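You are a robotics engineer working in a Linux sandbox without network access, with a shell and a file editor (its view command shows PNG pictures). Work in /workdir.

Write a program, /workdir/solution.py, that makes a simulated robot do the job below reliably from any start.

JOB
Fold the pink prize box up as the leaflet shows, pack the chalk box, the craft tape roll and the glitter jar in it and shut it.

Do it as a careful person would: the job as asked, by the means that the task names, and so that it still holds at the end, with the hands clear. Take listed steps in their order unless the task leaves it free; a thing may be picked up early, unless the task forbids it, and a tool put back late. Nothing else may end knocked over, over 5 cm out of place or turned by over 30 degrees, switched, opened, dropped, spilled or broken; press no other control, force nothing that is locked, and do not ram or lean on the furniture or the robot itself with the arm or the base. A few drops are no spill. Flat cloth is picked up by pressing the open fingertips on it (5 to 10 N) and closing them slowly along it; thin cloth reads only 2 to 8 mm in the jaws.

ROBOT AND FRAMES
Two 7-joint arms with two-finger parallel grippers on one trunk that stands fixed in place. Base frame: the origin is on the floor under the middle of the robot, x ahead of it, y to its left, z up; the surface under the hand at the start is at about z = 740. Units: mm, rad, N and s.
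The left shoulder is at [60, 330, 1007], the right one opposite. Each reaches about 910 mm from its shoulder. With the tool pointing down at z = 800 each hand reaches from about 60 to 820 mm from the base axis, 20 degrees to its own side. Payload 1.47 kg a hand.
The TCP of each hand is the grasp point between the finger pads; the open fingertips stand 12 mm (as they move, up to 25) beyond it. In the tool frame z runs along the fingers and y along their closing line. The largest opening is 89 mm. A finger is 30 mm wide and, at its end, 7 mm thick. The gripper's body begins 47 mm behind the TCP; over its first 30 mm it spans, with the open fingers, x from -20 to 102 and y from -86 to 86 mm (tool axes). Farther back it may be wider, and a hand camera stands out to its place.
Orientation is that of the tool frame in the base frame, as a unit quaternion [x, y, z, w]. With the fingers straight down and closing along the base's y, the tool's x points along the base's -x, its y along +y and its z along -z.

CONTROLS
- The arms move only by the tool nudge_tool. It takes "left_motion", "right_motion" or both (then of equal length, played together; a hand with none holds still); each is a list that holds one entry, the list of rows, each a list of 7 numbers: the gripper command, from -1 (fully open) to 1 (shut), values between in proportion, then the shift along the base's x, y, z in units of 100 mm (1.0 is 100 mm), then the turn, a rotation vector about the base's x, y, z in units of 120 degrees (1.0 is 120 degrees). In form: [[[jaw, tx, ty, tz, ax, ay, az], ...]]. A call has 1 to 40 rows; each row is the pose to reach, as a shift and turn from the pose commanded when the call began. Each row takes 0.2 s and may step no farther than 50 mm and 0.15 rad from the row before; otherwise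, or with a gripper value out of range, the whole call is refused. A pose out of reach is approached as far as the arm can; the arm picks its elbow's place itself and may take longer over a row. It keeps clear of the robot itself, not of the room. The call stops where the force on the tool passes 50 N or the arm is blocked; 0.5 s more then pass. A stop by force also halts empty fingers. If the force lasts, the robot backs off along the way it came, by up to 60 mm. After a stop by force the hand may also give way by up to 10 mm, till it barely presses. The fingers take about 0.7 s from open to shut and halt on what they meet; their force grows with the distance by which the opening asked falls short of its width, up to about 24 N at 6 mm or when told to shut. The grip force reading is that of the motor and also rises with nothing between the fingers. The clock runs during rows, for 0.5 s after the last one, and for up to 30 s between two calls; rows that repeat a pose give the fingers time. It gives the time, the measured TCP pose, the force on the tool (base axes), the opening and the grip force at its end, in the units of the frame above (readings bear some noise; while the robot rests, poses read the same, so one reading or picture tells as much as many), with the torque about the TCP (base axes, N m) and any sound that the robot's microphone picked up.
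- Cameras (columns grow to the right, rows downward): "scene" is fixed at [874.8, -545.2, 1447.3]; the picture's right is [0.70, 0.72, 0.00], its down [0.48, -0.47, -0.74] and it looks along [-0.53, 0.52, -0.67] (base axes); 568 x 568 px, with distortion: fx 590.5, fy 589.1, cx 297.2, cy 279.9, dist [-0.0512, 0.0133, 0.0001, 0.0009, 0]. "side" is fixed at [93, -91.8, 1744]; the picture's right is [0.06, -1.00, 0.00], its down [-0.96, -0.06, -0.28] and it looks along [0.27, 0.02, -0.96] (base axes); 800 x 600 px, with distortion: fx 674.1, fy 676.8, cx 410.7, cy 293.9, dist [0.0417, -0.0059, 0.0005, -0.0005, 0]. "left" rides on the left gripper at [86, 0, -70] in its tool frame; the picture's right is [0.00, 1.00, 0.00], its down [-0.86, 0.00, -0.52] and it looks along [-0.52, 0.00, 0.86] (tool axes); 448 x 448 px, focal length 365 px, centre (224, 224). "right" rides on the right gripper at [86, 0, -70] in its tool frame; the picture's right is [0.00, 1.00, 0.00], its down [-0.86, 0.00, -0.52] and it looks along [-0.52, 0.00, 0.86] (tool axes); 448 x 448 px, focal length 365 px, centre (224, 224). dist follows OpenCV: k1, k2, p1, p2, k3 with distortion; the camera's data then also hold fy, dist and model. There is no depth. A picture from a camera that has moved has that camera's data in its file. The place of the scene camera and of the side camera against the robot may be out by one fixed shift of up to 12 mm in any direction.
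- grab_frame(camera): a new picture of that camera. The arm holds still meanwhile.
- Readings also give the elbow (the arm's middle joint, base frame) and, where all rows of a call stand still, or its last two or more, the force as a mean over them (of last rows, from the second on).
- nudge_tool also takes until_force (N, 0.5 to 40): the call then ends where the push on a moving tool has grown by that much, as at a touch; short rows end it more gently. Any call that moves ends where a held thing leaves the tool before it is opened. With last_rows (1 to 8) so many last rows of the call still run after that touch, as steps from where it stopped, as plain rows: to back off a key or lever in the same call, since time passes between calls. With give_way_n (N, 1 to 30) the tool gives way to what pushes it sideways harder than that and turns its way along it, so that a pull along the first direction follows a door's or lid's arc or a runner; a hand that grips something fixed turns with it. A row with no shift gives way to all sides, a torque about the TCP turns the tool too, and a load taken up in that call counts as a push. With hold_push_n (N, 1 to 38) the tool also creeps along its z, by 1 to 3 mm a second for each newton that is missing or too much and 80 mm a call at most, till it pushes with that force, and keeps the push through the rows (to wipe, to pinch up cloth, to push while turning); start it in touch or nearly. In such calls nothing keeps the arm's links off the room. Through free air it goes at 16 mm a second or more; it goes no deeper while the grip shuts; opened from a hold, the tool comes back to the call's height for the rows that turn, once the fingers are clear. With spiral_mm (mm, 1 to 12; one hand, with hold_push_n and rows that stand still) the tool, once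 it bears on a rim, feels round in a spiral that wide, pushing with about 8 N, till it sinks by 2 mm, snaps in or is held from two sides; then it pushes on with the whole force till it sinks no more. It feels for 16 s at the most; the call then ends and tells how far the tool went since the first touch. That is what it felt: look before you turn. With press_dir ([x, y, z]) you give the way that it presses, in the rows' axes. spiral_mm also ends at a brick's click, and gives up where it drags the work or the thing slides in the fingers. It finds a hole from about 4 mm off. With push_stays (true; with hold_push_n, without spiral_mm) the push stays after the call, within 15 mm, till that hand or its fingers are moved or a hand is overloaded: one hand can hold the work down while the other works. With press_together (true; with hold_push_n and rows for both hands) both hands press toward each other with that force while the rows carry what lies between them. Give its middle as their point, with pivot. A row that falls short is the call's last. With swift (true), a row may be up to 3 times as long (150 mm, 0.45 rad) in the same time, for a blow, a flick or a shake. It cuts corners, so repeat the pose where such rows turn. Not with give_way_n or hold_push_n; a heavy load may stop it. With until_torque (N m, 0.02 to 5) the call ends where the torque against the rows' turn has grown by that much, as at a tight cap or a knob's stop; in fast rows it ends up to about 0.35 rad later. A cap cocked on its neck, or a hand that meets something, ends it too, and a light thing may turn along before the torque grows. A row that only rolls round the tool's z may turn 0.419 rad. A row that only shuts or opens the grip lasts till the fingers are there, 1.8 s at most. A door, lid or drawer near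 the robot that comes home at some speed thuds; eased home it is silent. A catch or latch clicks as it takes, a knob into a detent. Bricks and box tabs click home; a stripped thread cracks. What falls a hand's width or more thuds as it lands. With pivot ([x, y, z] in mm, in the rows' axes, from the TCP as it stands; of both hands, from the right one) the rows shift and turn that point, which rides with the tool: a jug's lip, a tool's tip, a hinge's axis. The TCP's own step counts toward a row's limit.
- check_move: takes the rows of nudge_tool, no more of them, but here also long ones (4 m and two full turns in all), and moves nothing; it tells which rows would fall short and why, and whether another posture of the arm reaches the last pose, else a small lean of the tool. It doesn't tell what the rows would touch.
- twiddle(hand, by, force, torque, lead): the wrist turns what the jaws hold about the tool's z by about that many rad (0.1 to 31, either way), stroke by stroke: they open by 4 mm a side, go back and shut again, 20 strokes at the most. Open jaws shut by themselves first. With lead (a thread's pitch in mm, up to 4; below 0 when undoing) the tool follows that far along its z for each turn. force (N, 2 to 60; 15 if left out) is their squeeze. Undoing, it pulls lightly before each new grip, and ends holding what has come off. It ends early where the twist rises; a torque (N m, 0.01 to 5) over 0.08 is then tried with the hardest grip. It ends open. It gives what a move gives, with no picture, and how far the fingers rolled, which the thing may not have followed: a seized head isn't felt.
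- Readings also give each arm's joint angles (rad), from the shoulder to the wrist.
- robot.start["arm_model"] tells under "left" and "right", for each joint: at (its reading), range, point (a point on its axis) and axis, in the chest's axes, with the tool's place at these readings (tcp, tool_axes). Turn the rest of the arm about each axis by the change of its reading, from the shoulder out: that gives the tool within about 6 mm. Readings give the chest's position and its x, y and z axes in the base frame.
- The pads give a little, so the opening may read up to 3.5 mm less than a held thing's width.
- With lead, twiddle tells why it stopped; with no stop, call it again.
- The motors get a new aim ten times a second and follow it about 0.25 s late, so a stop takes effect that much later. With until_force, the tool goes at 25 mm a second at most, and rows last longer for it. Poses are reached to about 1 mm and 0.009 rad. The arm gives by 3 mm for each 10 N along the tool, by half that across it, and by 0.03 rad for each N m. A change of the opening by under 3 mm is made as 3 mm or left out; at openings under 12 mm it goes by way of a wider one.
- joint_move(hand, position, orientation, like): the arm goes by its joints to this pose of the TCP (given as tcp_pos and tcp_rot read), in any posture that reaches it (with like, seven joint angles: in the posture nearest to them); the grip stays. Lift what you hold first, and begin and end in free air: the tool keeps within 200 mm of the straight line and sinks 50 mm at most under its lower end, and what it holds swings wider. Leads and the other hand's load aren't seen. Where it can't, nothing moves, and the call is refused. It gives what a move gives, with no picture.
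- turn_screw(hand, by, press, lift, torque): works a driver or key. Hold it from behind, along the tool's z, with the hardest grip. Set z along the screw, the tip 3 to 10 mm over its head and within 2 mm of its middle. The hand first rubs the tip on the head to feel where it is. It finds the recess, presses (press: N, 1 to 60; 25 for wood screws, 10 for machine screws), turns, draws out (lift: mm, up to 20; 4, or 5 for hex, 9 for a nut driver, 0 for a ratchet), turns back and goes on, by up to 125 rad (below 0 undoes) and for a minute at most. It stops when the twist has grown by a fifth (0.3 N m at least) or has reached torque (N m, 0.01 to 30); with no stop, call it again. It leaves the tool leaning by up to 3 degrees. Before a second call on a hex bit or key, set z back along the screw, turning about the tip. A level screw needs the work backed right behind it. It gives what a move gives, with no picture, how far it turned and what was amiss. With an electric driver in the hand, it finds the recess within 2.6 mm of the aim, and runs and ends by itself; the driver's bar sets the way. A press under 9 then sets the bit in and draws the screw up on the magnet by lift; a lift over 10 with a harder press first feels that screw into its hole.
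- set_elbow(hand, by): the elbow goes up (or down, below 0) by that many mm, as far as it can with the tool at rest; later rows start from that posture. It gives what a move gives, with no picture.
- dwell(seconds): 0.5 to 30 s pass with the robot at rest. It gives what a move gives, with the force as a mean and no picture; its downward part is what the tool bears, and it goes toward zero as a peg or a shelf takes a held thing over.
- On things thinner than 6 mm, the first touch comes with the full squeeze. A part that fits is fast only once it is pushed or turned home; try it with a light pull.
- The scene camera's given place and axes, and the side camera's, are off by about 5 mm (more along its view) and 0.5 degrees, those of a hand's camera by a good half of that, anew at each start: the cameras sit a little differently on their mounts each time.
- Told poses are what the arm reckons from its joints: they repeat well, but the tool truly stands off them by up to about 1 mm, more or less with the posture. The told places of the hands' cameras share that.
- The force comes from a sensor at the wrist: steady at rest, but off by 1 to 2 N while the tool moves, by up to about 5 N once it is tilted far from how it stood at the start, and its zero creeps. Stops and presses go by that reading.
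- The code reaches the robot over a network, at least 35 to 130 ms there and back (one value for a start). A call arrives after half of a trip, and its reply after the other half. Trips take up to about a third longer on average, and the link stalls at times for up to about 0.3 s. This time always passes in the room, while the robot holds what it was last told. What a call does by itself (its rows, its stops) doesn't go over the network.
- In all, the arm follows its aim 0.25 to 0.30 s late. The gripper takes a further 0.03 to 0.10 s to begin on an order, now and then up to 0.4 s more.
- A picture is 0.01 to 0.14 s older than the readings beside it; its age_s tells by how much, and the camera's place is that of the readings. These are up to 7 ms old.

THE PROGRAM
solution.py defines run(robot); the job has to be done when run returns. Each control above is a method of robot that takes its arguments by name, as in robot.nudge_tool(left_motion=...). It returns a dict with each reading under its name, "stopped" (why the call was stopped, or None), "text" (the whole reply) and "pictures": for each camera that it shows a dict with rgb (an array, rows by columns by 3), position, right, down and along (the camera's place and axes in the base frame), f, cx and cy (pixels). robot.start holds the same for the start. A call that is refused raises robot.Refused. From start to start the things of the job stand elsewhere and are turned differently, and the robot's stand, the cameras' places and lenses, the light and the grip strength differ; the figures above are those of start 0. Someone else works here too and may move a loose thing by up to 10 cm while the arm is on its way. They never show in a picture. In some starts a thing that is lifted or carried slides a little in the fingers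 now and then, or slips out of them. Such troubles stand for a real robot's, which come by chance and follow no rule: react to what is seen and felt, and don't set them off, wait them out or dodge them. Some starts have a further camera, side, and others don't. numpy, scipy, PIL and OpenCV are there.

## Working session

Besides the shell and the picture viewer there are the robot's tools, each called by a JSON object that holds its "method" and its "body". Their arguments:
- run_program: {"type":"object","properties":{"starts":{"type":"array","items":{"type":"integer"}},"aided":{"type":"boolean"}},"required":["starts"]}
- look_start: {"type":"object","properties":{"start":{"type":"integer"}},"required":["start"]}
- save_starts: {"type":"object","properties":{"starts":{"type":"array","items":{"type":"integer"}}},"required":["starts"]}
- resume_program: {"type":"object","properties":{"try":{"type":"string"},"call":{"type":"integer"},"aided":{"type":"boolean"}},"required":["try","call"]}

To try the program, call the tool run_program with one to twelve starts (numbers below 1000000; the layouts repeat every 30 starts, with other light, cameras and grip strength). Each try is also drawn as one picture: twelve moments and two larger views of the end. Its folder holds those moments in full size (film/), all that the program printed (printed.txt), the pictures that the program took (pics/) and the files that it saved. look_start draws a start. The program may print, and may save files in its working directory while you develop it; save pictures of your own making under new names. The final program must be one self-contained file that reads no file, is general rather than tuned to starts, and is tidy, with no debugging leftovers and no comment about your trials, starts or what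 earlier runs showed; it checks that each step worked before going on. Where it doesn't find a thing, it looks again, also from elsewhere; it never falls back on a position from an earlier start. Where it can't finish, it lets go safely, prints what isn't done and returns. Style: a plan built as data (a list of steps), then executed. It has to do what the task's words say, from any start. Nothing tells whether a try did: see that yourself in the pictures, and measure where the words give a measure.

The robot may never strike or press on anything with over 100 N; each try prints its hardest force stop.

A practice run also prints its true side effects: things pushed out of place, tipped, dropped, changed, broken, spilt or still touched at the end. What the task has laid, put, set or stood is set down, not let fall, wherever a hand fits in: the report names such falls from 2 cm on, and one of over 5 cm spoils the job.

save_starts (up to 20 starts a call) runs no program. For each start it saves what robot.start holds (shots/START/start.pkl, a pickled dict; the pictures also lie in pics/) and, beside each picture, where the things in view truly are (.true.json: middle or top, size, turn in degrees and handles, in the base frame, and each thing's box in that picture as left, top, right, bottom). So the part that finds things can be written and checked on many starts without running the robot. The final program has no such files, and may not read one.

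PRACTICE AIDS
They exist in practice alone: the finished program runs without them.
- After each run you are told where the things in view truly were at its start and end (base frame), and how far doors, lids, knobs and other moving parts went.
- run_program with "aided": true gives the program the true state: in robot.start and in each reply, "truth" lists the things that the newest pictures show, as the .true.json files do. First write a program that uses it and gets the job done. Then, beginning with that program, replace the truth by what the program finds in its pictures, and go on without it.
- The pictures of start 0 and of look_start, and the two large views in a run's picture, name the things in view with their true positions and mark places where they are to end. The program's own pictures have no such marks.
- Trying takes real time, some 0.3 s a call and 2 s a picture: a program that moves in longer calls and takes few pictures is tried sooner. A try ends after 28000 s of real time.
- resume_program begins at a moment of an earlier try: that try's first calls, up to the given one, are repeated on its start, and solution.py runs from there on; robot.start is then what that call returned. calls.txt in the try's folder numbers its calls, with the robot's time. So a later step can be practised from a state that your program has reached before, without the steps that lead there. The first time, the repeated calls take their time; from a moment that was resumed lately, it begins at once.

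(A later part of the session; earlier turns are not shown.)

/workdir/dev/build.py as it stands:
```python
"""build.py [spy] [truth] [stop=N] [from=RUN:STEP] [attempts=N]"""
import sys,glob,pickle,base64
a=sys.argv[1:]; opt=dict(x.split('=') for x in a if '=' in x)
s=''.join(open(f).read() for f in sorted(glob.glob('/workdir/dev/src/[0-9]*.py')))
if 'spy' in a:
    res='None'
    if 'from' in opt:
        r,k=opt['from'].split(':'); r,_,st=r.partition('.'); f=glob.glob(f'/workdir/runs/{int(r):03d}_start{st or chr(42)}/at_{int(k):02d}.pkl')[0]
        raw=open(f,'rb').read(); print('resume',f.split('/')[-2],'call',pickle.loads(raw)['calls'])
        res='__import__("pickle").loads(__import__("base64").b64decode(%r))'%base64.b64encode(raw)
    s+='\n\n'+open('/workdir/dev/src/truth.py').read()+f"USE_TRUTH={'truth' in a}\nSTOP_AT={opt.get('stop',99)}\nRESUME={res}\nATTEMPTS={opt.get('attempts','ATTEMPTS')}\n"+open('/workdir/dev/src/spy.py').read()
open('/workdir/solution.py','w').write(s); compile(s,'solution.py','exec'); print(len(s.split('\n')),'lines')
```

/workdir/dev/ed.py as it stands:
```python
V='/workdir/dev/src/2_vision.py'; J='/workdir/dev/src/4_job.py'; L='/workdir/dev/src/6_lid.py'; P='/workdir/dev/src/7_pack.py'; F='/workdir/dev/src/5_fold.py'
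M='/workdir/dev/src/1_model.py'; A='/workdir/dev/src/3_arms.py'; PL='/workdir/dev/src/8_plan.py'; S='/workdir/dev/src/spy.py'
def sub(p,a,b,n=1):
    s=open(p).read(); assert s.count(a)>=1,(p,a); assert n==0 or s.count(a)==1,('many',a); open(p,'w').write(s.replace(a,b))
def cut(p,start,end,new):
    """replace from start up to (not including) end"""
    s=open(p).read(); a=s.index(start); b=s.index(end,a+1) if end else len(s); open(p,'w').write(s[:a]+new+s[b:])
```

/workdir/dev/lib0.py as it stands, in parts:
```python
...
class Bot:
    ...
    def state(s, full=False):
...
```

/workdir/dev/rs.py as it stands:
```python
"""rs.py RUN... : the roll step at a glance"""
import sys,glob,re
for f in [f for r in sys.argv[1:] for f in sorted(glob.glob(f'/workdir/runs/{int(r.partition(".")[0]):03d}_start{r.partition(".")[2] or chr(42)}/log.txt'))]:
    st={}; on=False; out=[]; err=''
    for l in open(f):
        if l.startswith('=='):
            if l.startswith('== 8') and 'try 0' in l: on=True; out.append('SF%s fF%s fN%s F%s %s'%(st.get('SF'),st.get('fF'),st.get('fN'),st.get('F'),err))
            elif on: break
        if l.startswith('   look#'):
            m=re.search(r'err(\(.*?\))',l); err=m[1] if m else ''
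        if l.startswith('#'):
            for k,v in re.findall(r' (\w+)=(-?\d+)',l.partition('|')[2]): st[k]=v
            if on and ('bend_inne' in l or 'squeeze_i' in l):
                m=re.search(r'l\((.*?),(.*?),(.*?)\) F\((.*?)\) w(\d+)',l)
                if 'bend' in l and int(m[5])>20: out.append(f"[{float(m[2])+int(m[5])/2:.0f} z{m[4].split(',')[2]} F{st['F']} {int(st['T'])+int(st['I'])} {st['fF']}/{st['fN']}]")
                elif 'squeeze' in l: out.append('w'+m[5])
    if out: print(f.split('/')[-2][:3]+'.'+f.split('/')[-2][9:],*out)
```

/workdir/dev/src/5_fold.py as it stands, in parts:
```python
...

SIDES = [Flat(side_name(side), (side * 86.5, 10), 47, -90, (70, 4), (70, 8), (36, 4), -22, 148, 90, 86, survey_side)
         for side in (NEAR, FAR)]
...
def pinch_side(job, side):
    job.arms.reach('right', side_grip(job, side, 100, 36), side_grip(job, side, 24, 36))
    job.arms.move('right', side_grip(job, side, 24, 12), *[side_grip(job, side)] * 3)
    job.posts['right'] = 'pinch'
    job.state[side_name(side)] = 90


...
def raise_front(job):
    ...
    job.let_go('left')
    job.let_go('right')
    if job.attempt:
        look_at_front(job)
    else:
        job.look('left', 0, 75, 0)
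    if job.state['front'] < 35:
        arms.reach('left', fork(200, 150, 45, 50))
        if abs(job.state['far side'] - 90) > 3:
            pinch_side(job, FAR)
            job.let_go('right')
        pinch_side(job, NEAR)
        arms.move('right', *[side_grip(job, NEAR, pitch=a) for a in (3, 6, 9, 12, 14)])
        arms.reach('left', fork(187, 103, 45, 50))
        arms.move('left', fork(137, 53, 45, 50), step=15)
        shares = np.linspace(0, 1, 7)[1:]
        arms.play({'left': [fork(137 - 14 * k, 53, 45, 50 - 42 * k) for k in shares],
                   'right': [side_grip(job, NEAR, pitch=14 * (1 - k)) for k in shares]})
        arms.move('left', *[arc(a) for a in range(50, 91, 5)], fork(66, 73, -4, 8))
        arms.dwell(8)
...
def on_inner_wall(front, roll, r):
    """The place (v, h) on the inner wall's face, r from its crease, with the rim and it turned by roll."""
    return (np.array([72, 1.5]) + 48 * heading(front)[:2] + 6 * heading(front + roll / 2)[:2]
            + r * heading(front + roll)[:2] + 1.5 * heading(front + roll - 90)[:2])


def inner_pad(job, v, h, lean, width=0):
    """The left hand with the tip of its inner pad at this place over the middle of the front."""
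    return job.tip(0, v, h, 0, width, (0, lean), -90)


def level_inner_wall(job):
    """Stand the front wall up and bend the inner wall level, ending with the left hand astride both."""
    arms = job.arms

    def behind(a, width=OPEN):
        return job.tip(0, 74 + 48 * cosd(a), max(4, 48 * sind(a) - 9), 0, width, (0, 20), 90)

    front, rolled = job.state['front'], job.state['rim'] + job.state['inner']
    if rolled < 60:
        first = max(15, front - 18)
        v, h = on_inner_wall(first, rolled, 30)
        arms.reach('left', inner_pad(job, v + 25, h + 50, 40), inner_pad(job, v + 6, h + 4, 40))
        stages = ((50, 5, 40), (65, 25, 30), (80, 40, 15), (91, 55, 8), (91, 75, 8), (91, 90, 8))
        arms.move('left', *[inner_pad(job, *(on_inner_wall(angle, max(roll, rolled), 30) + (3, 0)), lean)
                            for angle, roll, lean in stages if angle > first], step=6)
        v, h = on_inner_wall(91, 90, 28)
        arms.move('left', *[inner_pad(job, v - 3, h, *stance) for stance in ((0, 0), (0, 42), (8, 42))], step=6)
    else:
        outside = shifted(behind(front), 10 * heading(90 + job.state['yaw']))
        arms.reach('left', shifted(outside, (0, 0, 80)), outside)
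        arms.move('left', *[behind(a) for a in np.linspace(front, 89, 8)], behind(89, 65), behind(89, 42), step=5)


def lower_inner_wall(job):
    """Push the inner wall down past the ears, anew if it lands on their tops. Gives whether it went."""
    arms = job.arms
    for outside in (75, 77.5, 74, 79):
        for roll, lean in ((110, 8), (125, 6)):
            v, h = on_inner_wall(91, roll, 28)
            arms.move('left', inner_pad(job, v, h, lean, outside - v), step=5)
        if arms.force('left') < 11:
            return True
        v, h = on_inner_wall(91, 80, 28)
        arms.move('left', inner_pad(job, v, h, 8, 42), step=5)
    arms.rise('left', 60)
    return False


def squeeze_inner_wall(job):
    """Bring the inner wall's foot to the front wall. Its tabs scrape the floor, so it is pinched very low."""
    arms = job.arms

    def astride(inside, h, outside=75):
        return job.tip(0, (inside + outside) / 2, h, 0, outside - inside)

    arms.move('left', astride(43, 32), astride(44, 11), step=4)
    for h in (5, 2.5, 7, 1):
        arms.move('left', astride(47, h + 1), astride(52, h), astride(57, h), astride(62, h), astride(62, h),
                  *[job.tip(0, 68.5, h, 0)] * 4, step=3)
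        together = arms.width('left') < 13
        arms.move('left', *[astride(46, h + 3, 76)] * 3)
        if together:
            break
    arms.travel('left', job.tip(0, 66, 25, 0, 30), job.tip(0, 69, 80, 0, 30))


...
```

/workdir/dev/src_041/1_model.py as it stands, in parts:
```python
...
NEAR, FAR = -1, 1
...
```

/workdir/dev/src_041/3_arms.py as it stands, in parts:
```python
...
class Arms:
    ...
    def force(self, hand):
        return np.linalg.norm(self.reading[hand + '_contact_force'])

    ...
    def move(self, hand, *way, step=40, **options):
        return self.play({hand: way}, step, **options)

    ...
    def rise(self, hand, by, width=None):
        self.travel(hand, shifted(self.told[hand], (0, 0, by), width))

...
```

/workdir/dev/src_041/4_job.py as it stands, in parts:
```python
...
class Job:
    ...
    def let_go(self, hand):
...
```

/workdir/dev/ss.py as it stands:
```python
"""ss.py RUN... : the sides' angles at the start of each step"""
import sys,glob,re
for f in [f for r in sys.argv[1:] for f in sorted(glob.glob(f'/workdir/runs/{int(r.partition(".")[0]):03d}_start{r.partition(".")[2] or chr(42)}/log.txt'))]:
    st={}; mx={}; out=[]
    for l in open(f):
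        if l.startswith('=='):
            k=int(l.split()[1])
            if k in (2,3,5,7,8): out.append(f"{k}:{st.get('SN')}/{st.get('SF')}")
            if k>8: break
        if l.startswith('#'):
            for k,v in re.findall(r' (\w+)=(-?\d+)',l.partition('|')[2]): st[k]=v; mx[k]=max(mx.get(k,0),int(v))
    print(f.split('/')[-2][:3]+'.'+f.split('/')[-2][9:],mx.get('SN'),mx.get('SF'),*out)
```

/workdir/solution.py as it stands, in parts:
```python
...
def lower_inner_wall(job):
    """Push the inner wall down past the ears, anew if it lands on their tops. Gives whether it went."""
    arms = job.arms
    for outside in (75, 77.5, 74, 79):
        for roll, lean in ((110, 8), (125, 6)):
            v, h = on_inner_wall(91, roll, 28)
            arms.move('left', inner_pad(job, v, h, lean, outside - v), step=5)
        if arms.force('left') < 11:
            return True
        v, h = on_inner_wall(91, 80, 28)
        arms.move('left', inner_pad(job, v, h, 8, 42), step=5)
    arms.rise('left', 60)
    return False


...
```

```bash
cd /workdir; cut -c1-200 runs/042_start36/log.txt
```

```text
== 8 roll the inner wall over and lock it try 0 call 169 t=357
#170 roll_inne:1067 level_inn:1014 l(-0.4,149.8,49.0) F(0,0,-0) w0 g23 | bF=89 bN=89 SF=87 SN=90 lid=1 F=49 T=1 I=1 fF=89 fN=89 ~=419,-97,1.0 ch=464,209,758,t0 cr=277,73,758,t0 gl=573,182,760,t0
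#171 roll_inne:1067 level_inn:1016 l(0.9,40.0,57.0) F(-1,3,4) w0 g22 | F=91 T=67 I=12 fF=93 fN=91 ~=419,-100,0.0
#172 roll_inne:1067 level_inn:1019 l(-0.2,55.4,53.5) F(-0,-1,3) w43 | SF=88 F=88 T=75 I=10 fF=91 fN=90 ~=419,-97,1.0
#173 roll_inne:1068 lower_inn:1032 l(0.6,56.0,44.2) F(0,-0,4) w36 | SF=89 T=89 fF=92
#174 roll_inne:1068 lower_inn:1032 l(0.5,56.7,40.5) F(-0,1,3) w33 | SF=90 F=89 T=97 stopped in row 2 (left hand): the held thing left 
#175 roll_inne:1068 lower_inn:1032 l(0.6,56.7,37.9) F(-1,-1,6) w33 | T=98 I=14 fF=91
#176 roll_inne:1071 squeeze_i:1048 l(0.8,57.7,12.0) F(-0,-2,3) w31 | T=97 I=53
#177 roll_inne:1071 squeeze_i:1050 l(0.4,67.9,8.2) F(-2,4,12) w11 g21 | SF=88 F=90 T=70 I=109 fF=90 ~=419,-96,1.0
#178 roll_inne:1071 squeeze_i:1053 l(-0.2,61.3,6.7) F(0,0,0) w30 | SF=89 T=79 I=101 ~=419,-97,1.0
#179 roll_inne:1071 squeeze_i:1056 l(-0.3,69.3,78.3) F(0,0,0) w30 | I=100
#180 _spy_look:1567 look:671 l(-0.8,49.7,160.1) F(0,0,-0) w89 | 
   look#181 err(-0.1,0.9,0.0) a0.91 F=90/90 T=85/79 I=95/100 fN=93/90
#182 roll_inne:1077 l(0.7,67.5,61.9) F(-0,0,-0) w0 g23 | T=80 I=99
#183 roll_inne:1078 touch:590 l(1.2,68.2,51.5) F(0,0,1) w0 g22 | T=81 I=98 heard: click, click
#184 roll_inne:1079 push:594 l(1.1,66.9,50.7) F(-3,3,13) w0 g22 | F=91 fF=91
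#185 roll_inne:1080 push:594 l(1.1,66.7,50.3) F(-6,6,20) w0 g22 | T=86 I=93
#186 roll_inne:1081 rise:583 l(0.8,68.1,79.1) F(-0,0,-0) w0 g23 | F=89 T=87 fF=90 ~=418,-96,1.0
   -> miss 0.0
END  186 calls 1 pics
```

```bash
cd /workdir; python3 dev/build.py spy attempts=3 from=41.36:8 stop=9; sed -i 's/for outside in (75, 77.5, 74, 79):/for outside in (71, 77.5, 74, 79):/' solution.py; grep -n "for outside" solution.py
```

```text
resume 041_start36 call 169
1609 lines
1029:    for outside in (71, 77.5, 74, 79):
```

{"method": "resume_program", "body": {"try": "041_start36", "call": 169, "aided": true}}

```text
start 36: the program ran to its end; ended at 392 s after 18 calls; force stops 0; side effects: prize right side is still touched; picture: runs/043_start36/film.png
truly, at the start (base frame, mm): pink prize box middle [410.0, -93.0, 749.0], turned -180.0 degrees; chalk box middle [462.0, 210.0, 758.0], turned 153.0 degrees; pink prize box inside top [410.0, -95.0, 751.0], turned -180.0 degrees; craft tape roll middle [275.0, 74.0, 758.0], turned -143.0 degrees; glitter jar middle [571.0, 183.0, 760.0], turned -80.0 degrees; pink prize box back wall middle [410.0, -189.0, 749.0], turned to -0.0 degrees (shut 90.0, open 0.0); pink prize box left back ear middle [521.0, -188.0, 749.0], turned to 0.0 degrees (shut 90.0, open 0.0); project board middle [410.0, -105.0, 744.0], turned -90.0 degrees; pink prize box lid middle [410.0, -279.0, 749.0], turned to 0.0 degrees (shut 90.0, open 0.0); pink prize box inner wall middle [410.0, 57.0, 749.0], turned to 0.0 degrees (shut 90.0, open 0.0); pink prize box right back ear middle [300.0, -188.0, 749.0], turned to 0.0 degrees (shut 90.0, open 0.0); pink prize box left side middle [521.0, -93.0, 749.0], turned to 0.0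 degrees (shut 90.0, open 0.0); pink prize box left lid wing middle [510.0, -282.0, 749.0], turned to 0.0 degrees (shut 90.0, open 0.0); pink prize box wall top middle [410.0, 30.0, 749.0], turned to -0.0 degrees (shut 90.0, open 0.0); pink prize box right side middle [299.0, -93.0, 749.0], turned to 0.0 degrees (shut 90.0, open 0.0); pink prize box right lid wing middle [310.0, -282.0, 749.0], turned to 0.0 degrees (shut 90.0, open 0.0)
truly, at the end (base frame, mm): pink prize box middle [418.0, -97.0, 750.0], turned -179.0 degrees; chalk box middle [464.0, 209.0, 758.0], turned 153.0 degrees; pink prize box inside top [418.0, -99.0, 751.0], turned -179.0 degrees; craft tape roll middle [277.0, 73.0, 758.0], turned -143.0 degrees; glitter jar middle [573.0, 182.0, 760.0], turned -81.0 degrees; pink prize box right side middle [332.0, -99.0, 774.0], turned to 89.9 degrees (shut 90.0, open 0.0); pink prize box right back ear middle [360.0, -167.0, 774.0], turned to 88.9 degrees (shut 90.0, open 0.0); pink prize box wall top middle [417.0, -29.0, 798.0], turned to 85.5 degrees (shut 90.0, open 0.0); pink prize box inner wall middle [417.0, -32.0, 774.0], turned to 93.6 degrees (shut 90.0, open 0.0); pink prize box front wall middle [417.0, -25.0, 774.0], turned to 89.4 degrees (shut 90.0, open 0.0); pink prize box left front ear middle [475.0, -28.0, 774.0], turned to 89.6 degrees (shut 90.0, open 0.0); pink prize box right front ear middle [360.0, -30.0, 774.0], turned to 89.6 degrees (shut 90.0, open 0.0); project board middle [412.0, -106.0, 744.0], turned -90.0 degrees; pink prize box back wall middle [420.0, -193.0, 750.0], turned to -0.1 degrees (shut 90.0, open 0.0); pink prize box left side middle [505.0, -96.0, 774.0], turned to 89.1 degrees (shut 90.0, open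 0.0); pink prize box left back ear middle [480.0, -165.0, 774.0], turned to 88.7 degrees (shut 90.0, open 0.0)
truly, parts that move: pink prize box back wall turns from 90 (shut) to 0 (open) degrees: -0 at the start, -0.2 to -0 on the way, -0.1 at the end; pink prize box left back ear turns from 90 (shut) to 0 (open) degrees: 0 at the start, 0 to 88.7 on the way, 88.7 at the end; pink prize box lid turns from 90 (shut) to 0 (open) degrees: 0 at the start, 0 to 0 on the way, 0 at the end; pink prize box inner wall turns from 90 (shut) to 0 (open) degrees: 0 at the start, 0 to 109.6 on the way, 93.6 at the end; pink prize box right back ear turns from 90 (shut) to 0 (open) degrees: 0 at the start, 0 to 88.9 on the way, 88.9 at the end; pink prize box left side turns from 90 (shut) to 0 (open) degrees: 0 at the start, 0 to 90.5 on the way, 89.1 at the end; pink prize box left lid wing turns from 90 (shut) to 0 (open) degrees: 0 at the start, 0 to 0 on the way, 0 at the end; pink prize box wall top turns from 90 (shut) to 0 (open) degrees: -0 at the start, -0 to 97 on the way, 85.5 at the end
```

```bash
cd /workdir; cut -c1-200 runs/043_start36/log.txt
```

```text
== 8 roll the inner wall over and lock it try 0 call 169 t=357
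#170 roll_inne:1067 level_inn:1014 l(-0.2,149.7,49.1) F(1,0,-0) w0 g23 | bF=89 bN=89 SF=87 SN=90 lid=1 F=49 T=1 I=1 fF=89 fN=89 ~=419,-97,1.0 ch=464,209,758,t0 cr=277,73,758,t0 gl=573,182,760,t0
#171 roll_inne:1067 level_inn:1016 l(1.0,40.2,56.7) F(-0,3,4) w0 g22 | SF=88 F=91 T=67 I=12 fF=92 fN=91 ~=419,-100,0.0
#172 roll_inne:1067 level_inn:1019 l(0.2,55.6,53.6) F(0,-1,3) w43 | F=88 T=75 I=10 fF=90 fN=90 ~=419,-97,1.0
#173 roll_inne:1068 lower_inn:1032 l(0.9,54.9,46.8) F(-1,2,8) w33 g4 | SF=89 F=91 T=84 I=9 fF=94 fN=93
#174 roll_inne:1068 lower_inn:1032 l(1.6,56.9,41.0) F(-2,4,10) w29 g4 | SF=90 T=93 I=13 fN=94
#175 roll_inne:1071 squeeze_i:1048 l(0.9,57.4,13.4) F(0,-2,3) w30 | SF=91 F=90 T=97 I=52 fF=92 fN=92 ~=418,-97,0.5
#176 roll_inne:1071 squeeze_i:1050 l(0.5,66.6,10.1) F(-2,2,12) w14 g19 | SF=89 F=89 T=71 I=102 fF=90 fN=90 ~=418,-96,1.0
#177 roll_inne:1071 squeeze_i:1053 l(-0.1,60.9,8.1) F(-0,0,-0) w30 | F=90 T=70 I=105 ~=418,-97,1.0
#178 roll_inne:1071 squeeze_i:1050 l(-0.2,68.4,2.9) F(-0,-0,2) w9 g29 | T=71 I=110 ~=418,-96,1.0
#179 roll_inne:1071 squeeze_i:1053 l(-0.3,61.0,5.4) F(0,-0,0) w30 | T=75 I=104 ~=418,-97,1.0
#180 roll_inne:1071 squeeze_i:1056 l(-0.6,69.0,80.0) F(0,-0,-0) w30 | 
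#181 _spy_look:1567 look:671 l(-0.2,50.2,160.0) F(0,0,0) w88 | T=76 I=103
   look#182 err(-0.4,0.6,0.0) a0.91 F=90/90 T=85/76 I=95/103 fN=93/90
#183 roll_inne:1077 l(0.6,68.0,62.2) F(0,-0,-0) w0 g23 | 
#184 roll_inne:1078 touch:590 l(-0.0,67.5,51.4) F(-0,0,1) w0 g23 | T=81 I=98 ~=419,-97,1.0 heard: click, click
#185 roll_inne:1079 push:594 l(0.1,66.1,50.8) F(-5,2,13) w0 g22 | F=91
#186 roll_inne:1080 push:594 l(0.2,65.8,50.4) F(-8,5,20) w0 g22 | T=85 I=94
#187 roll_inne:1081 rise:583 l(0.9,67.9,79.4) F(0,-0,-0) w0 g22 | F=89 T=86 ~=418,-97,1.0
   -> miss 0.0
END  187 calls 1 pics
```

```bash
cd /workdir/dev; python3 - <<'E'
from ed import *
sub(F,"        arms.move('left', *[inner_pad(job, v - 3, h, *stance) for stance in ((0, 0), (0, 42), (8, 42))], step=6)",
      "        arms.move('left', inner_pad(job, v - 3, h, 0), inner_pad(job, v - 3, h, 0, 45), step=6)")
cut(F,'def lower_inner_wall','def squeeze_inner_wall','''def lower_inner_wall(job):
    """Square the front wall, then push the inner wall down past the ears. Gives whether it cleared their tops."""
    arms = job.arms
    for outside in (74.5, 73, 76):
        for roll, lean, gap in ((90, 16, 8), (90, 16, 0), (110, 8, 0), (125, 6, 0)):
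            v, h = on_inner_wall(91, roll, 28)
            arms.move('left', inner_pad(job, v, h, lean, outside + gap - v), step=5)
        if arms.force('left') < 13:
            return True
    arms.rise('left', 60)
    return False


''')
sub(F,"(36, 4), -22, 148, 90, 86, survey_side)","(36, 4), -22, 151, 90, 86, survey_side)")
sub(F,'''        if abs(job.state['far side'] - 90) > 3:
            pinch_side(job, FAR)
            job.let_go('right')
''','''        pinch_side(job, FAR)
        job.let_go('right')
''')
E
cd ..; python3 dev/build.py spy attempts=3 stop=9
```

```text
1606 lines
```

{"method": "run_program", "body": {"starts": [36,48,59,41,42,63], "aided": true}}

```text
start 36: the program ran to its end; ended at 391 s after 185 calls; force stops 0; side effects: prize right side is still touched; picture: runs/044_start36/film.png
truly, at the start (base frame, mm): pink prize box middle [410.0, -93.0, 749.0], turned -180.0 degrees; chalk box middle [462.0, 210.0, 758.0], turned 153.0 degrees; pink prize box inside top [410.0, -95.0, 751.0], turned -180.0 degrees; craft tape roll middle [275.0, 74.0, 758.0], turned -143.0 degrees; glitter jar middle [571.0, 183.0, 760.0], turned -80.0 degrees; pink prize box back wall middle [410.0, -189.0, 749.0], turned to -0.0 degrees (shut 90.0, open 0.0); pink prize box left back ear middle [521.0, -188.0, 749.0], turned to 0.0 degrees (shut 90.0, open 0.0); project board middle [410.0, -105.0, 744.0], turned -90.0 degrees; pink prize box lid middle [410.0, -279.0, 749.0], turned to 0.0 degrees (shut 90.0, open 0.0); pink prize box inner wall middle [410.0, 57.0, 749.0], turned to 0.0 degrees (shut 90.0, open 0.0); pink prize box right back ear middle [300.0, -188.0, 749.0], turned to 0.0 degrees (shut 90.0,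 open 0.0); pink prize box left side middle [521.0, -93.0, 749.0], turned to 0.0 degrees (shut 90.0, open 0.0); pink prize box left lid wing middle [510.0, -282.0, 749.0], turned to 0.0 degrees (shut 90.0, open 0.0); pink prize box wall top middle [410.0, 30.0, 749.0], turned to -0.0 degrees (shut 90.0, open 0.0); pink prize box right side middle [299.0, -93.0, 749.0], turned to 0.0 degrees (shut 90.0, open 0.0); pink prize box right lid wing middle [310.0, -282.0, 749.0], turned to 0.0 degrees (shut 90.0, open 0.0)
truly, at the end (base frame, mm): pink prize box middle [420.0, -98.0, 749.0], turned -179.0 degrees; chalk box middle [464.0, 209.0, 758.0], turned 153.0 degrees; pink prize box inside top [420.0, -100.0, 751.0], turned -179.0 degrees; craft tape roll middle [277.0, 73.0, 758.0], turned -143.0 degrees; glitter jar middle [573.0, 182.0, 760.0], turned -81.0 degrees; pink prize box right side middle [333.0, -100.0, 774.0], turned to 89.9 degrees (shut 90.0, open 0.0); pink prize box right back ear middle [361.0, -169.0, 774.0], turned to 87.8 degrees (shut 90.0, open 0.0); pink prize box wall top middle [418.0, -30.0, 798.0], turned to 87.3 degrees (shut 90.0, open 0.0); pink prize box inner wall middle [418.0, -34.0, 774.0], turned to 91.8 degrees (shut 90.0, open 0.0); pink prize box front wall middle [418.0, -26.0, 774.0], turned to 89.4 degrees (shut 90.0, open 0.0); pink prize box right front ear middle [361.0, -31.0, 774.0], turned to 89.6 degrees (shut 90.0, open 0.0); pink prize box left front ear middle [475.0, -29.0, 773.0], turned to 89.6 degrees (shut 90.0, open 0.0); project board middle [412.0, -106.0, 744.0], turned -90.0 degrees; pink prize box back wall middle [421.0, -194.0, 749.0], turned to -0.0 degrees (shut 90.0, open 0.0); pink prize box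 left side middle [506.0, -97.0, 774.0], turned to 90.2 degrees (shut 90.0, open 0.0); pink prize box left back ear middle [480.0, -166.0, 773.0], turned to 88.3 degrees (shut 90.0, open 0.0)
truly, parts that move: pink prize box back wall turns from 90 (shut) to 0 (open) degrees: -0 at the start, -0.3 to 13.6 on the way, -0 at the end; pink prize box left back ear turns from 90 (shut) to 0 (open) degrees: 0 at the start, -54.8 to 149.4 on the way, 88.3 at the end; pink prize box lid turns from 90 (shut) to 0 (open) degrees: 0 at the start, 0 to 0.1 on the way, 0 at the end; pink prize box inner wall turns from 90 (shut) to 0 (open) degrees: 0 at the start, 0 to 109 on the way, 91.8 at the end; pink prize box right back ear turns from 90 (shut) to 0 (open) degrees: 0 at the start, -27.6 to 148 on the way, 87.8 at the end; pink prize box left side turns from 90 (shut) to 0 (open) degrees: 0 at the start, 0 to 153.6 on the way, 90.2 at the end; pink prize box left lid wing turns from 90 (shut) to 0 (open) degrees: 0 at the start, 0 to 0.1 on the way, 0.1 at the end; pink prize box wall top turns from 90 (shut) to 0 (open) degrees: -0 at the start, -0 to 97.7 on the way, 87.3 at the end

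start 48: the program ran to its end; ended at 386 s after 184 calls; force stops 0; side effects: prize right side is still touched; picture: runs/044_start48/film.png
truly, at the start (base frame, mm): pink prize box middle [391.0, -80.0, 749.0], turned 179.0 degrees; chalk box middle [485.0, 241.0, 758.0], turned 56.0 degrees; pink prize box inside top [391.0, -81.0, 751.0], turned 179.0 degrees; craft tape roll middle [256.0, 92.0, 758.0], turned 66.0 degrees; glitter jar middle [336.0, 148.0, 760.0], turned -19.0 degrees; pink prize box left side middle [502.0, -81.0, 749.0], turned to 0.0 degrees (shut 90.0, open 0.0); project board middle [391.0, -91.0, 744.0], turned -91.0 degrees; pink prize box left front ear middle [503.0, 17.0, 749.0], turned to -0.0 degrees (shut 90.0, open 0.0); pink prize box front wall middle [392.0, 16.0, 749.0], turned to -0.0 degrees (shut 90.0, open 0.0); pink prize box left back ear middle [501.0, -176.0, 749.0], turned to 0.0 degrees (shut 90.0, open 0.0); pink prize box back wall middle [390.0, -175.0, 749.0], turned to -0.0 degrees (shut 90.0, open 0.0); pink prize box wall top middle [393.0, 44.0, 749.0], turned to -0.0 degrees (shut 90.0, open 0.0); pink prize box inner wall middle [393.0, 71.0, 749.0], turned to 0.0 degrees (shut 90.0, open 0.0); pink prize box right side middle [281.0, -78.0, 749.0], turned to 0.0 degrees (shut 90.0, open 0.0); pink prize box right front ear middle [282.0, 19.0, 749.0], turned to -0.0 degrees (shut 90.0, open 0.0); pink prize box left lid wing middle [490.0, -270.0, 749.0], turned to 0.0 degrees (shut 90.0, open 0.0)
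truly, at the end (base frame, mm): pink prize box middle [403.0, -82.0, 750.0], turned -180.0 degrees; chalk box middle [488.0, 240.0, 758.0], turned 56.0 degrees; pink prize box inside top [403.0, -84.0, 751.0], turned -180.0 degrees; craft tape roll middle [258.0, 91.0, 758.0], turned 66.0 degrees; glitter jar middle [338.0, 147.0, 760.0], turned -20.0 degrees; pink prize box right side middle [316.0, -82.0, 774.0], turned to 89.6 degrees (shut 90.0, open 0.0); pink prize box right back ear middle [343.0, -152.0, 774.0], turned to 87.5 degrees (shut 90.0, open 0.0); pink prize box wall top middle [403.0, -14.0, 798.0], turned to 88.1 degrees (shut 90.0, open 0.0); pink prize box inner wall middle [403.0, -18.0, 774.0], turned to 91.0 degrees (shut 90.0, open 0.0); pink prize box front wall middle [403.0, -11.0, 774.0], turned to 89.4 degrees (shut 90.0, open 0.0); pink prize box left front ear middle [460.0, -14.0, 774.0], turned to 89.6 degrees (shut 90.0, open 0.0); project board middle [393.0, -92.0, 744.0], turned -91.0 degrees; pink prize box right front ear middle [345.0, -14.0, 774.0], turned to 89.6 degrees (shut 90.0, open 0.0); pink prize box back wall middle [403.0, -178.0, 750.0], turned to -0.2 degrees (shut 90.0, open 0.0); pink prize box left side middle [489.0, -82.0, 774.0], turned to 89.8 degrees (shut 90.0, open 0.0); pink prize box left back ear middle [462.0, -152.0, 774.0], turned to 87.5 degrees (shut 90.0, open 0.0)
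truly, parts that move: pink prize box left side turns from 90 (shut) to 0 (open) degrees: 0 at the start, 0 to 148 on the way, 89.8 at the end; pink prize box left front ear turns from 90 (shut) to 0 (open) degrees: -0 at the start, -33.7 to 149.6 on the way, 89.6 at the end; pink prize box front wall turns from 90 (shut) to 0 (open) degrees: -0 at the start, -0.1 to 90.6 on the way, 89.4 at the end; pink prize box left back ear turns from 90 (shut) to 0 (open) degrees: 0 at the start, -33.6 to 148 on the way, 87.5 at the end; pink prize box back wall turns from 90 (shut) to 0 (open) degrees: -0 at the start, -0.2 to 13.1 on the way, -0.2 at the end; pink prize box wall top turns from 90 (shut) to 0 (open) degrees: -0 at the start, -0.1 to 97.2 on the way, 88.1 at the end; pink prize box inner wall turns from 90 (shut) to 0 (open) degrees: 0 at the start, 0 to 108.5 on the way, 91 at the end; pink prize box right side turns from 90 (shut) to 0 (open) degrees: 0 at the start, 0 to 145.7 on the way, 89.6 at the end

start 59: the program ran to its end; ended at 386 s after 183 calls; force stops 0; side effects: prize right side is still touched; picture: runs/044_start59/film.png
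truly, at the start (base frame, mm): pink prize box middle [405.0, -141.0, 749.0], turned -179.0 degrees; chalk box middle [301.0, 137.0, 758.0], turned 38.0 degrees; pink prize box inside top [405.0, -142.0, 751.0], turned -179.0 degrees; craft tape roll middle [522.0, 178.0, 758.0], turned 61.0 degrees; glitter jar middle [409.0, 102.0, 760.0], turned -143.0 degrees; pink prize box left side middle [515.0, -139.0, 749.0], turned to 0.0 degrees (shut 90.0, open 0.0); project board middle [405.0, -152.0, 744.0], turned -89.0 degrees; pink prize box front wall middle [403.0, -45.0, 749.0], turned to -0.0 degrees (shut 90.0, open 0.0); pink prize box left front ear middle [514.0, -42.0, 749.0], turned to -0.0 degrees (shut 90.0, open 0.0); pink prize box wall top middle [403.0, -18.0, 749.0], turned to -0.0 degrees (shut 90.0, open 0.0); pink prize box back wall middle [406.0, -236.0, 749.0], turned to -0.0 degrees (shut 90.0, open 0.0); pink prize box left back ear middle [516.0, -234.0, 749.0], turned to 0.0 degrees (shut 90.0, open 0.0); pink prize box inner wall middle [403.0, 9.0, 749.0], turned to 0.0 degrees (shut 90.0, open 0.0); pink prize box right side middle [294.0, -142.0, 749.0], turned to 0.0 degrees (shut 90.0, open 0.0); pink prize box right front ear middle [293.0, -45.0, 749.0], turned to -0.0 degrees (shut 90.0, open 0.0); prize box leaflet middle [707.0, -152.0, 873.0], turned -82.0 degrees
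truly, at the end (base frame, mm): pink prize box middle [415.0, -145.0, 750.0], turned -178.0 degrees; chalk box middle [303.0, 136.0, 758.0], turned 38.0 degrees; pink prize box inside top [415.0, -146.0, 751.0], turned -178.0 degrees; craft tape roll middle [524.0, 177.0, 758.0], turned 61.0 degrees; glitter jar middle [411.0, 101.0, 760.0], turned -143.0 degrees; pink prize box right side middle [328.0, -148.0, 774.0], turned to 89.8 degrees (shut 90.0, open 0.0); pink prize box right back ear middle [358.0, -216.0, 774.0], turned to 87.3 degrees (shut 90.0, open 0.0); pink prize box wall top middle [412.0, -76.0, 798.0], turned to 87.3 degrees (shut 90.0, open 0.0); pink prize box inner wall middle [413.0, -80.0, 774.0], turned to 91.9 degrees (shut 90.0, open 0.0); pink prize box front wall middle [412.0, -73.0, 774.0], turned to 89.4 degrees (shut 90.0, open 0.0); pink prize box left front ear middle [470.0, -74.0, 774.0], turned to 89.6 degrees (shut 90.0, open 0.0); pink prize box right front ear middle [355.0, -78.0, 774.0], turned to 89.6 degrees (shut 90.0, open 0.0); project board middle [407.0, -153.0, 744.0], turned -89.0 degrees; pink prize box back wall middle [418.0, -240.0, 750.0], turned to -0.0 degrees (shut 90.0, open 0.0); pink prize box left side middle [501.0, -142.0, 774.0], turned to 90.0 degrees (shut 90.0, open 0.0); pink prize box left back ear middle [477.0, -211.0, 773.0], turned to 88.7 degrees (shut 90.0, open 0.0)
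truly, parts that move: pink prize box left side turns from 90 (shut) to 0 (open) degrees: 0 at the start, 0 to 152.1 on the way, 90 at the end; pink prize box front wall turns from 90 (shut) to 0 (open) degrees: -0 at the start, -0.1 to 90.6 on the way, 89.4 at the end; pink prize box left front ear turns from 90 (shut) to 0 (open) degrees: -0 at the start, -49.5 to 150.7 on the way, 89.6 at the end; pink prize box wall top turns from 90 (shut) to 0 (open) degrees: -0 at the start, -0 to 97.5 on the way, 87.3 at the end; pink prize box back wall turns from 90 (shut) to 0 (open) degrees: -0 at the start, -0.3 to 13.7 on the way, -0 at the end; pink prize box left back ear turns from 90 (shut) to 0 (open) degrees: 0 at the start, -49.5 to 150.1 on the way, 88.7 at the end; pink prize box inner wall turns from 90 (shut) to 0 (open) degrees: 0 at the start, 0 to 109.5 on the way, 91.9 at the end; pink prize box right side turns from 90 (shut) to 0 (open) degrees: 0 at the start, 0 to 145.6 on the way, 89.8 at the end

start 41: the program ran to its end; ended at 379 s after 185 calls; force stops 0; side effects: prize right side is still touched; picture: runs/044_start41/film.png
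truly, at the start (base frame, mm): pink prize box middle [395.0, -231.0, 749.0], turned 179.0 degrees; chalk box middle [323.0, 91.0, 758.0], turned -79.0 degrees; pink prize box inside top [395.0, -233.0, 751.0], turned 179.0 degrees; craft tape roll middle [262.0, -48.0, 758.0], turned -149.0 degrees; glitter jar middle [554.0, 63.0, 760.0], turned -156.0 degrees; pink prize box back wall middle [393.0, -327.0, 749.0], turned to -0.0 degrees (shut 90.0, open 0.0); pink prize box inner wall middle [397.0, -81.0, 749.0], turned to 0.0 degrees (shut 90.0, open 0.0); pink prize box lid middle [391.0, -417.0, 749.0], turned to 0.0 degrees (shut 90.0, open 0.0); project board middle [394.0, -243.0, 744.0], turned -91.0 degrees; pink prize box left back ear middle [503.0, -328.0, 749.0], turned to 0.0 degrees (shut 90.0, open 0.0); pink prize box right back ear middle [282.0, -324.0, 749.0], turned to 0.0 degrees (shut 90.0, open 0.0); pink prize box wall top middle [397.0, -108.0, 749.0], turned to -0.0 degrees (shut 90.0, open 0.0); pink prize box left lid wing middle [491.0, -422.0, 749.0], turned to 0.0 degrees (shut 90.0, open 0.0); pink prize box left side middle [505.0, -233.0, 749.0], turned to 0.0 degrees (shut 90.0, open 0.0); pink prize box right lid wing middle [291.0, -418.0, 749.0], turned to 0.0 degrees (shut 90.0, open 0.0); pink prize box right side middle [284.0, -229.0, 749.0], turned to 0.0 degrees (shut 90.0, open 0.0)
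truly, at the end (base frame, mm): pink prize box middle [405.0, -237.0, 750.0], turned 180.0 degrees; chalk box middle [325.0, 89.0, 758.0], turned -79.0 degrees; pink prize box inside top [405.0, -239.0, 751.0], turned 180.0 degrees; craft tape roll middle [264.0, -49.0, 758.0], turned -149.0 degrees; glitter jar middle [556.0, 62.0, 760.0], turned -156.0 degrees; pink prize box right side middle [318.0, -237.0, 774.0], turned to 90.0 degrees (shut 90.0, open 0.0); pink prize box right back ear middle [345.0, -306.0, 773.0], turned to 87.3 degrees (shut 90.0, open 0.0); pink prize box wall top middle [405.0, -168.0, 798.0], turned to 87.8 degrees (shut 90.0, open 0.0); pink prize box inner wall middle [405.0, -172.0, 774.0], turned to 91.4 degrees (shut 90.0, open 0.0); pink prize box front wall middle [405.0, -165.0, 774.0], turned to 89.4 degrees (shut 90.0, open 0.0); pink prize box left front ear middle [463.0, -169.0, 774.0], turned to 89.6 degrees (shut 90.0, open 0.0); pink prize box right front ear middle [348.0, -168.0, 774.0], turned to 89.6 degrees (shut 90.0, open 0.0); project board middle [396.0, -244.0, 744.0], turned -91.0 degrees; pink prize box back wall middle [404.0, -333.0, 750.0], turned to 0.1 degrees (shut 90.0, open 0.0); pink prize box left side middle [491.0, -237.0, 774.0], turned to 89.8 degrees (shut 90.0, open 0.0); pink prize box left back ear middle [464.0, -306.0, 774.0], turned to 88.5 degrees (shut 90.0, open 0.0)
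truly, parts that move: pink prize box back wall turns from 90 (shut) to 0 (open) degrees: -0 at the start, -0.1 to 13.7 on the way, 0.1 at the end; pink prize box inner wall turns from 90 (shut) to 0 (open) degrees: 0 at the start, 0 to 108.7 on the way, 91.4 at the end; pink prize box lid turns from 90 (shut) to 0 (open) degrees: 0 at the start, 0 to 0.4 on the way, 0.4 at the end; pink prize box left back ear turns from 90 (shut) to 0 (open) degrees: 0 at the start, -43.4 to 149.7 on the way, 88.5 at the end; pink prize box right back ear turns from 90 (shut) to 0 (open) degrees: 0 at the start, -27.9 to 147.6 on the way, 87.3 at the end; pink prize box wall top turns from 90 (shut) to 0 (open) degrees: -0 at the start, -0 to 97.4 on the way, 87.8 at the end; pink prize box left lid wing turns from 90 (shut) to 0 (open) degrees: 0 at the start, 0 to 0.1 on the way, 0.1 at the end; pink prize box left side turns from 90 (shut) to 0 (open) degrees: 0 at the start, 0 to 150.5 on the way, 89.8 at the end

start 42: the program ran to its end; ended at 395 s after 186 calls; force stops 0; side effects: prize right side is still touched; picture: runs/044_start42/film.png
truly, at the start (base frame, mm): pink prize box middle [444.0, -216.0, 749.0], turned 180.0 degrees; chalk box middle [590.0, 22.0, 758.0], turned 1.0 degrees; pink prize box inside top [444.0, -218.0, 751.0], turned 180.0 degrees; craft tape roll middle [305.0, -17.0, 758.0], turned -114.0 degrees; glitter jar middle [330.0, 90.0, 760.0], turned -168.0 degrees; pink prize box lid middle [444.0, -402.0, 749.0], turned to 0.0 degrees (shut 90.0, open 0.0); pink prize box back wall middle [444.0, -312.0, 749.0], turned to -0.0 degrees (shut 90.0, open 0.0); pink prize box left lid wing middle [544.0, -405.0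, 749.0], turned to 0.0 degrees (shut 90.0, open 0.0); pink prize box lid flap middle [444.0, -488.0, 749.0], turned to 0.0 degrees (shut 90.0, open 0.0); pink prize box right lid wing middle [344.0, -405.0, 749.0], turned to 0.0 degrees (shut 90.0, open 0.0); pink prize box left back ear middle [554.0, -311.0, 749.0], turned to 0.0 degrees (shut 90.0, open 0.0); pink prize box right back ear middle [333.0, -311.0, 749.0], turned to 0.0 degrees (shut 90.0, open 0.0); project board middle [444.0, -228.0, 744.0], turned -90.0 degrees; pink prize box inner wall middle [444.0, -66.0, 749.0], turned to 0.0 degrees (shut 90.0, open 0.0); pink prize box left side middle [555.0, -216.0, 749.0], turned to 0.0 degrees (shut 90.0, open 0.0); pink prize box right side middle [333.0, -216.0, 749.0], turned to 0.0 degrees (shut 90.0, open 0.0)
truly, at the end (base frame, mm): pink prize box middle [456.0, -222.0, 750.0], turned -179.0 degrees; chalk box middle [593.0, 20.0, 758.0], turned 1.0 degrees; pink prize box inside top [456.0, -224.0, 751.0], turned -179.0 degrees; craft tape roll middle [308.0, -19.0, 758.0], turned -114.0 degrees; glitter jar middle [332.0, 89.0, 760.0], turned -168.0 degrees; pink prize box right side middle [370.0, -223.0, 774.0], turned to 89.6 degrees (shut 90.0, open 0.0); pink prize box right back ear middle [398.0, -292.0, 774.0], turned to 89.0 degrees (shut 90.0, open 0.0); pink prize box wall top middle [456.0, -154.0, 798.0], turned to 89.5 degrees (shut 90.0, open 0.0); pink prize box inner wall middle [456.0, -158.0, 774.0], turned to 89.7 degrees (shut 90.0, open 0.0); pink prize box front wall middle [456.0, -150.0, 774.0], turned to 89.4 degrees (shut 90.0, open 0.0); pink prize box left front ear middle [513.0, -153.0, 774.0], turned to 89.6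 degrees (shut 90.0, open 0.0); pink prize box right front ear middle [398.0, -155.0, 774.0], turned to 89.6 degrees (shut 90.0, open 0.0); project board middle [446.0, -229.0, 744.0], turned -90.0 degrees; pink prize box back wall middle [458.0, -318.0, 749.0], turned to 0.0 degrees (shut 90.0, open 0.0); pink prize box left side middle [543.0, -221.0, 774.0], turned to 89.3 degrees (shut 90.0, open 0.0); pink prize box left back ear middle [517.0, -290.0, 774.0], turned to 88.7 degrees (shut 90.0, open 0.0)
truly, parts that move: pink prize box lid turns from 90 (shut) to 0 (open) degrees: 0 at the start, 0 to 1.2 on the way, 1.2 at the end; pink prize box back wall turns from 90 (shut) to 0 (open) degrees: -0 at the start, -0.2 to 13.2 on the way, 0 at the end; pink prize box left lid wing turns from 90 (shut) to 0 (open) degrees: 0 at the start, 0 to 0.1 on the way, 0.1 at the end; pink prize box lid flap turns from 90 (shut) to 0 (open) degrees: 0 at the start, 0 to 0 on the way, 0 at the end; pink prize box right lid wing turns from 90 (shut) to 0 (open) degrees: 0 at the start, 0 to 0.5 on the way, 0.5 at the end; pink prize box left back ear turns from 90 (shut) to 0 (open) degrees: 0 at the start, -37.9 to 150.1 on the way, 88.7 at the end; pink prize box right back ear turns from 90 (shut) to 0 (open) degrees: 0 at the start, -39.3 to 150 on the way, 89 at the end; pink prize box inner wall turns from 90 (shut) to 0 (open) degrees: 0 at the start, 0 to 108.7 on the way, 89.7 at the end

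start 63: the program ran to its end; ended at 376 s after 183 calls; force stops 0; side effects: prize right side is still touched; picture: runs/044_start63/film.png
truly, at the start (base frame, mm): pink prize box middle [410.0, -143.0, 749.0], turned -180.0 degrees; chalk box middle [258.0, 32.0, 758.0], turned 54.0 degrees; pink prize box inside top [410.0, -145.0, 751.0], turned -180.0 degrees; craft tape roll middle [433.0, 175.0, 758.0], turned -52.0 degrees; glitter jar middle [525.0, 134.0, 760.0], turned 33.0 degrees; pink prize box back wall middle [410.0, -239.0, 749.0], turned to -0.0 degrees (shut 90.0, open 0.0); project board middle [410.0, -155.0, 744.0], turned -90.0 degrees; pink prize box left side middle [521.0, -143.0, 749.0], turned to 0.0 degrees (shut 90.0, open 0.0); pink prize box left back ear middle [521.0, -238.0, 749.0], turned to 0.0 degrees (shut 90.0, open 0.0); pink prize box inner wall middle [410.0, 7.0, 749.0], turned to 0.0 degrees (shut 90.0, open 0.0); pink prize box right side middle [299.0, -143.0, 749.0], turned to 0.0 degrees (shut 90.0, open 0.0); pink prize box right back ear middle [300.0, -238.0, 749.0], turned to 0.0 degrees (shut 90.0, open 0.0); pink prize box lid middle [410.0, -329.0, 749.0], turned to 0.0 degrees (shut 90.0, open 0.0); pink prize box front wall middle [410.0, -47.0, 749.0], turned to -0.0 degrees (shut 90.0, open 0.0); pink prize box wall top middle [410.0, -20.0, 749.0], turned to -0.0 degrees (shut 90.0, open 0.0); pink prize box left lid wing middle [510.0, -332.0, 749.0], turned to 0.0 degrees (shut 90.0, open 0.0)
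truly, at the end (base frame, mm): pink prize box middle [419.0, -150.0, 750.0], turned -179.0 degrees; chalk box middle [260.0, 31.0, 758.0], turned 54.0 degrees; pink prize box inside top [419.0, -152.0, 751.0], turned -179.0 degrees; craft tape roll middle [435.0, 174.0, 758.0], turned -52.0 degrees; glitter jar middle [527.0, 133.0, 760.0], turned 33.0 degrees; pink prize box right side middle [333.0, -152.0, 774.0], turned to 90.1 degrees (shut 90.0, open 0.0); pink prize box right back ear middle [361.0, -220.0, 774.0], turned to 89.2 degrees (shut 90.0, open 0.0); pink prize box wall top middle [418.0, -82.0, 798.0], turned to 88.6 degrees (shut 90.0, open 0.0); pink prize box inner wall middle [418.0, -85.0, 774.0], turned to 90.5 degrees (shut 90.0, open 0.0); pink prize box front wall middle [418.0, -78.0, 774.0], turned to 89.4 degrees (shut 90.0, open 0.0); pink prize box right front ear middle [361.0, -83.0, 773.0], turned to 89.6 degrees (shut 90.0, open 0.0); pink prize box left front ear middle [476.0, -81.0, 774.0], turned to 89.6 degrees (shut 90.0, open 0.0); project board middle [412.0, -156.0, 744.0], turned -90.0 degrees; pink prize box back wall middle [421.0, -246.0, 750.0], turned to -0.1 degrees (shut 90.0, open 0.0); pink prize box left side middle [506.0, -149.0, 774.0], turned to 89.2 degrees (shut 90.0, open 0.0); pink prize box left back ear middle [480.0, -218.0, 774.0], turned to 87.8 degrees (shut 90.0, open 0.0)
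truly, parts that move: pink prize box back wall turns from 90 (shut) to 0 (open) degrees: -0 at the start, -0.2 to 12.3 on the way, -0.1 at the end; pink prize box left side turns from 90 (shut) to 0 (open) degrees: 0 at the start, 0 to 147.9 on the way, 89.2 at the end; pink prize box left back ear turns from 90 (shut) to 0 (open) degrees: 0 at the start, -32.8 to 148.3 on the way, 87.8 at the end; pink prize box inner wall turns from 90 (shut) to 0 (open) degrees: 0 at the start, 0 to 109.1 on the way, 90.5 at the end; pink prize box right side turns from 90 (shut) to 0 (open) degrees: 0 at the start, 0 to 149.9 on the way, 90.1 at the end; pink prize box right back ear turns from 90 (shut) to 0 (open) degrees: 0 at the start, -41.7 to 150.8 on the way, 89.2 at the end; pink prize box lid turns from 90 (shut) to 0 (open) degrees: 0 at the start, 0 to 1.4 on the way, 1.4 at the end; pink prize box front wall turns from 90 (shut) to 0 (open) degrees: -0 at the start, -0.1 to 90.7 on the way, 89.4 at the end
```

```bash
cd /workdir; python3 dev/rs.py 44; python3 dev/ss.py 44; python3 dev/sq.py 44
```

```text
044.36 SF90 fF89 fN88 F48 (-0.2,0.2,0.2) w31 w16 w31 w9 w30 w30
044.41 SF90 fF89 fN88 F49 (0.5,0.5,-0.3) w32 w20 w30 w14 w30 w9 w30 w30
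044.42 SF89 fF88 fN91 F49 (0.3,-2.0,-0.4) w31 w19 w30 w9 w30 w30
044.48 SF89 fF89 fN87 F49 (0.7,-0.2,-0.3) w32 w9 w30 w30
044.59 SF90 fF89 fN89 F49 (-0.3,0.0,0.0) w32 w14 w30 w9 w30 w30
044.63 SF88 fF88 fN92 F49 (-0.1,-2.1,-0.0) w31 w31 w18 w31 w9 w30 w30
044.36 146 154 2:87/None 3:87/91 5:84/86 7:84/88 8:90/90
044.41 146 151 2:87/None 3:87/89 5:84/82 7:81/85 8:90/90
044.42 149 149 2:89/None 3:89/88 5:86/84 7:84/86 8:90/89
044.48 146 148 2:87/None 3:87/88 5:83/82 7:81/82 8:90/89
044.59 146 152 2:86/None 3:86/90 5:83/85 7:83/86 8:90/90
044.63 150 148 2:89/None 3:89/88 5:86/84 7:86/83 8:90/88
start36 a>0.83 e<2.1 
start41 a>0.68 e<2.3 
start42 a>0.87 e<2.3 
start48 a>0.84 e<1.9 
start59 a>0.87 e<2.5 
start63 a>0.89 e<2.1 
```

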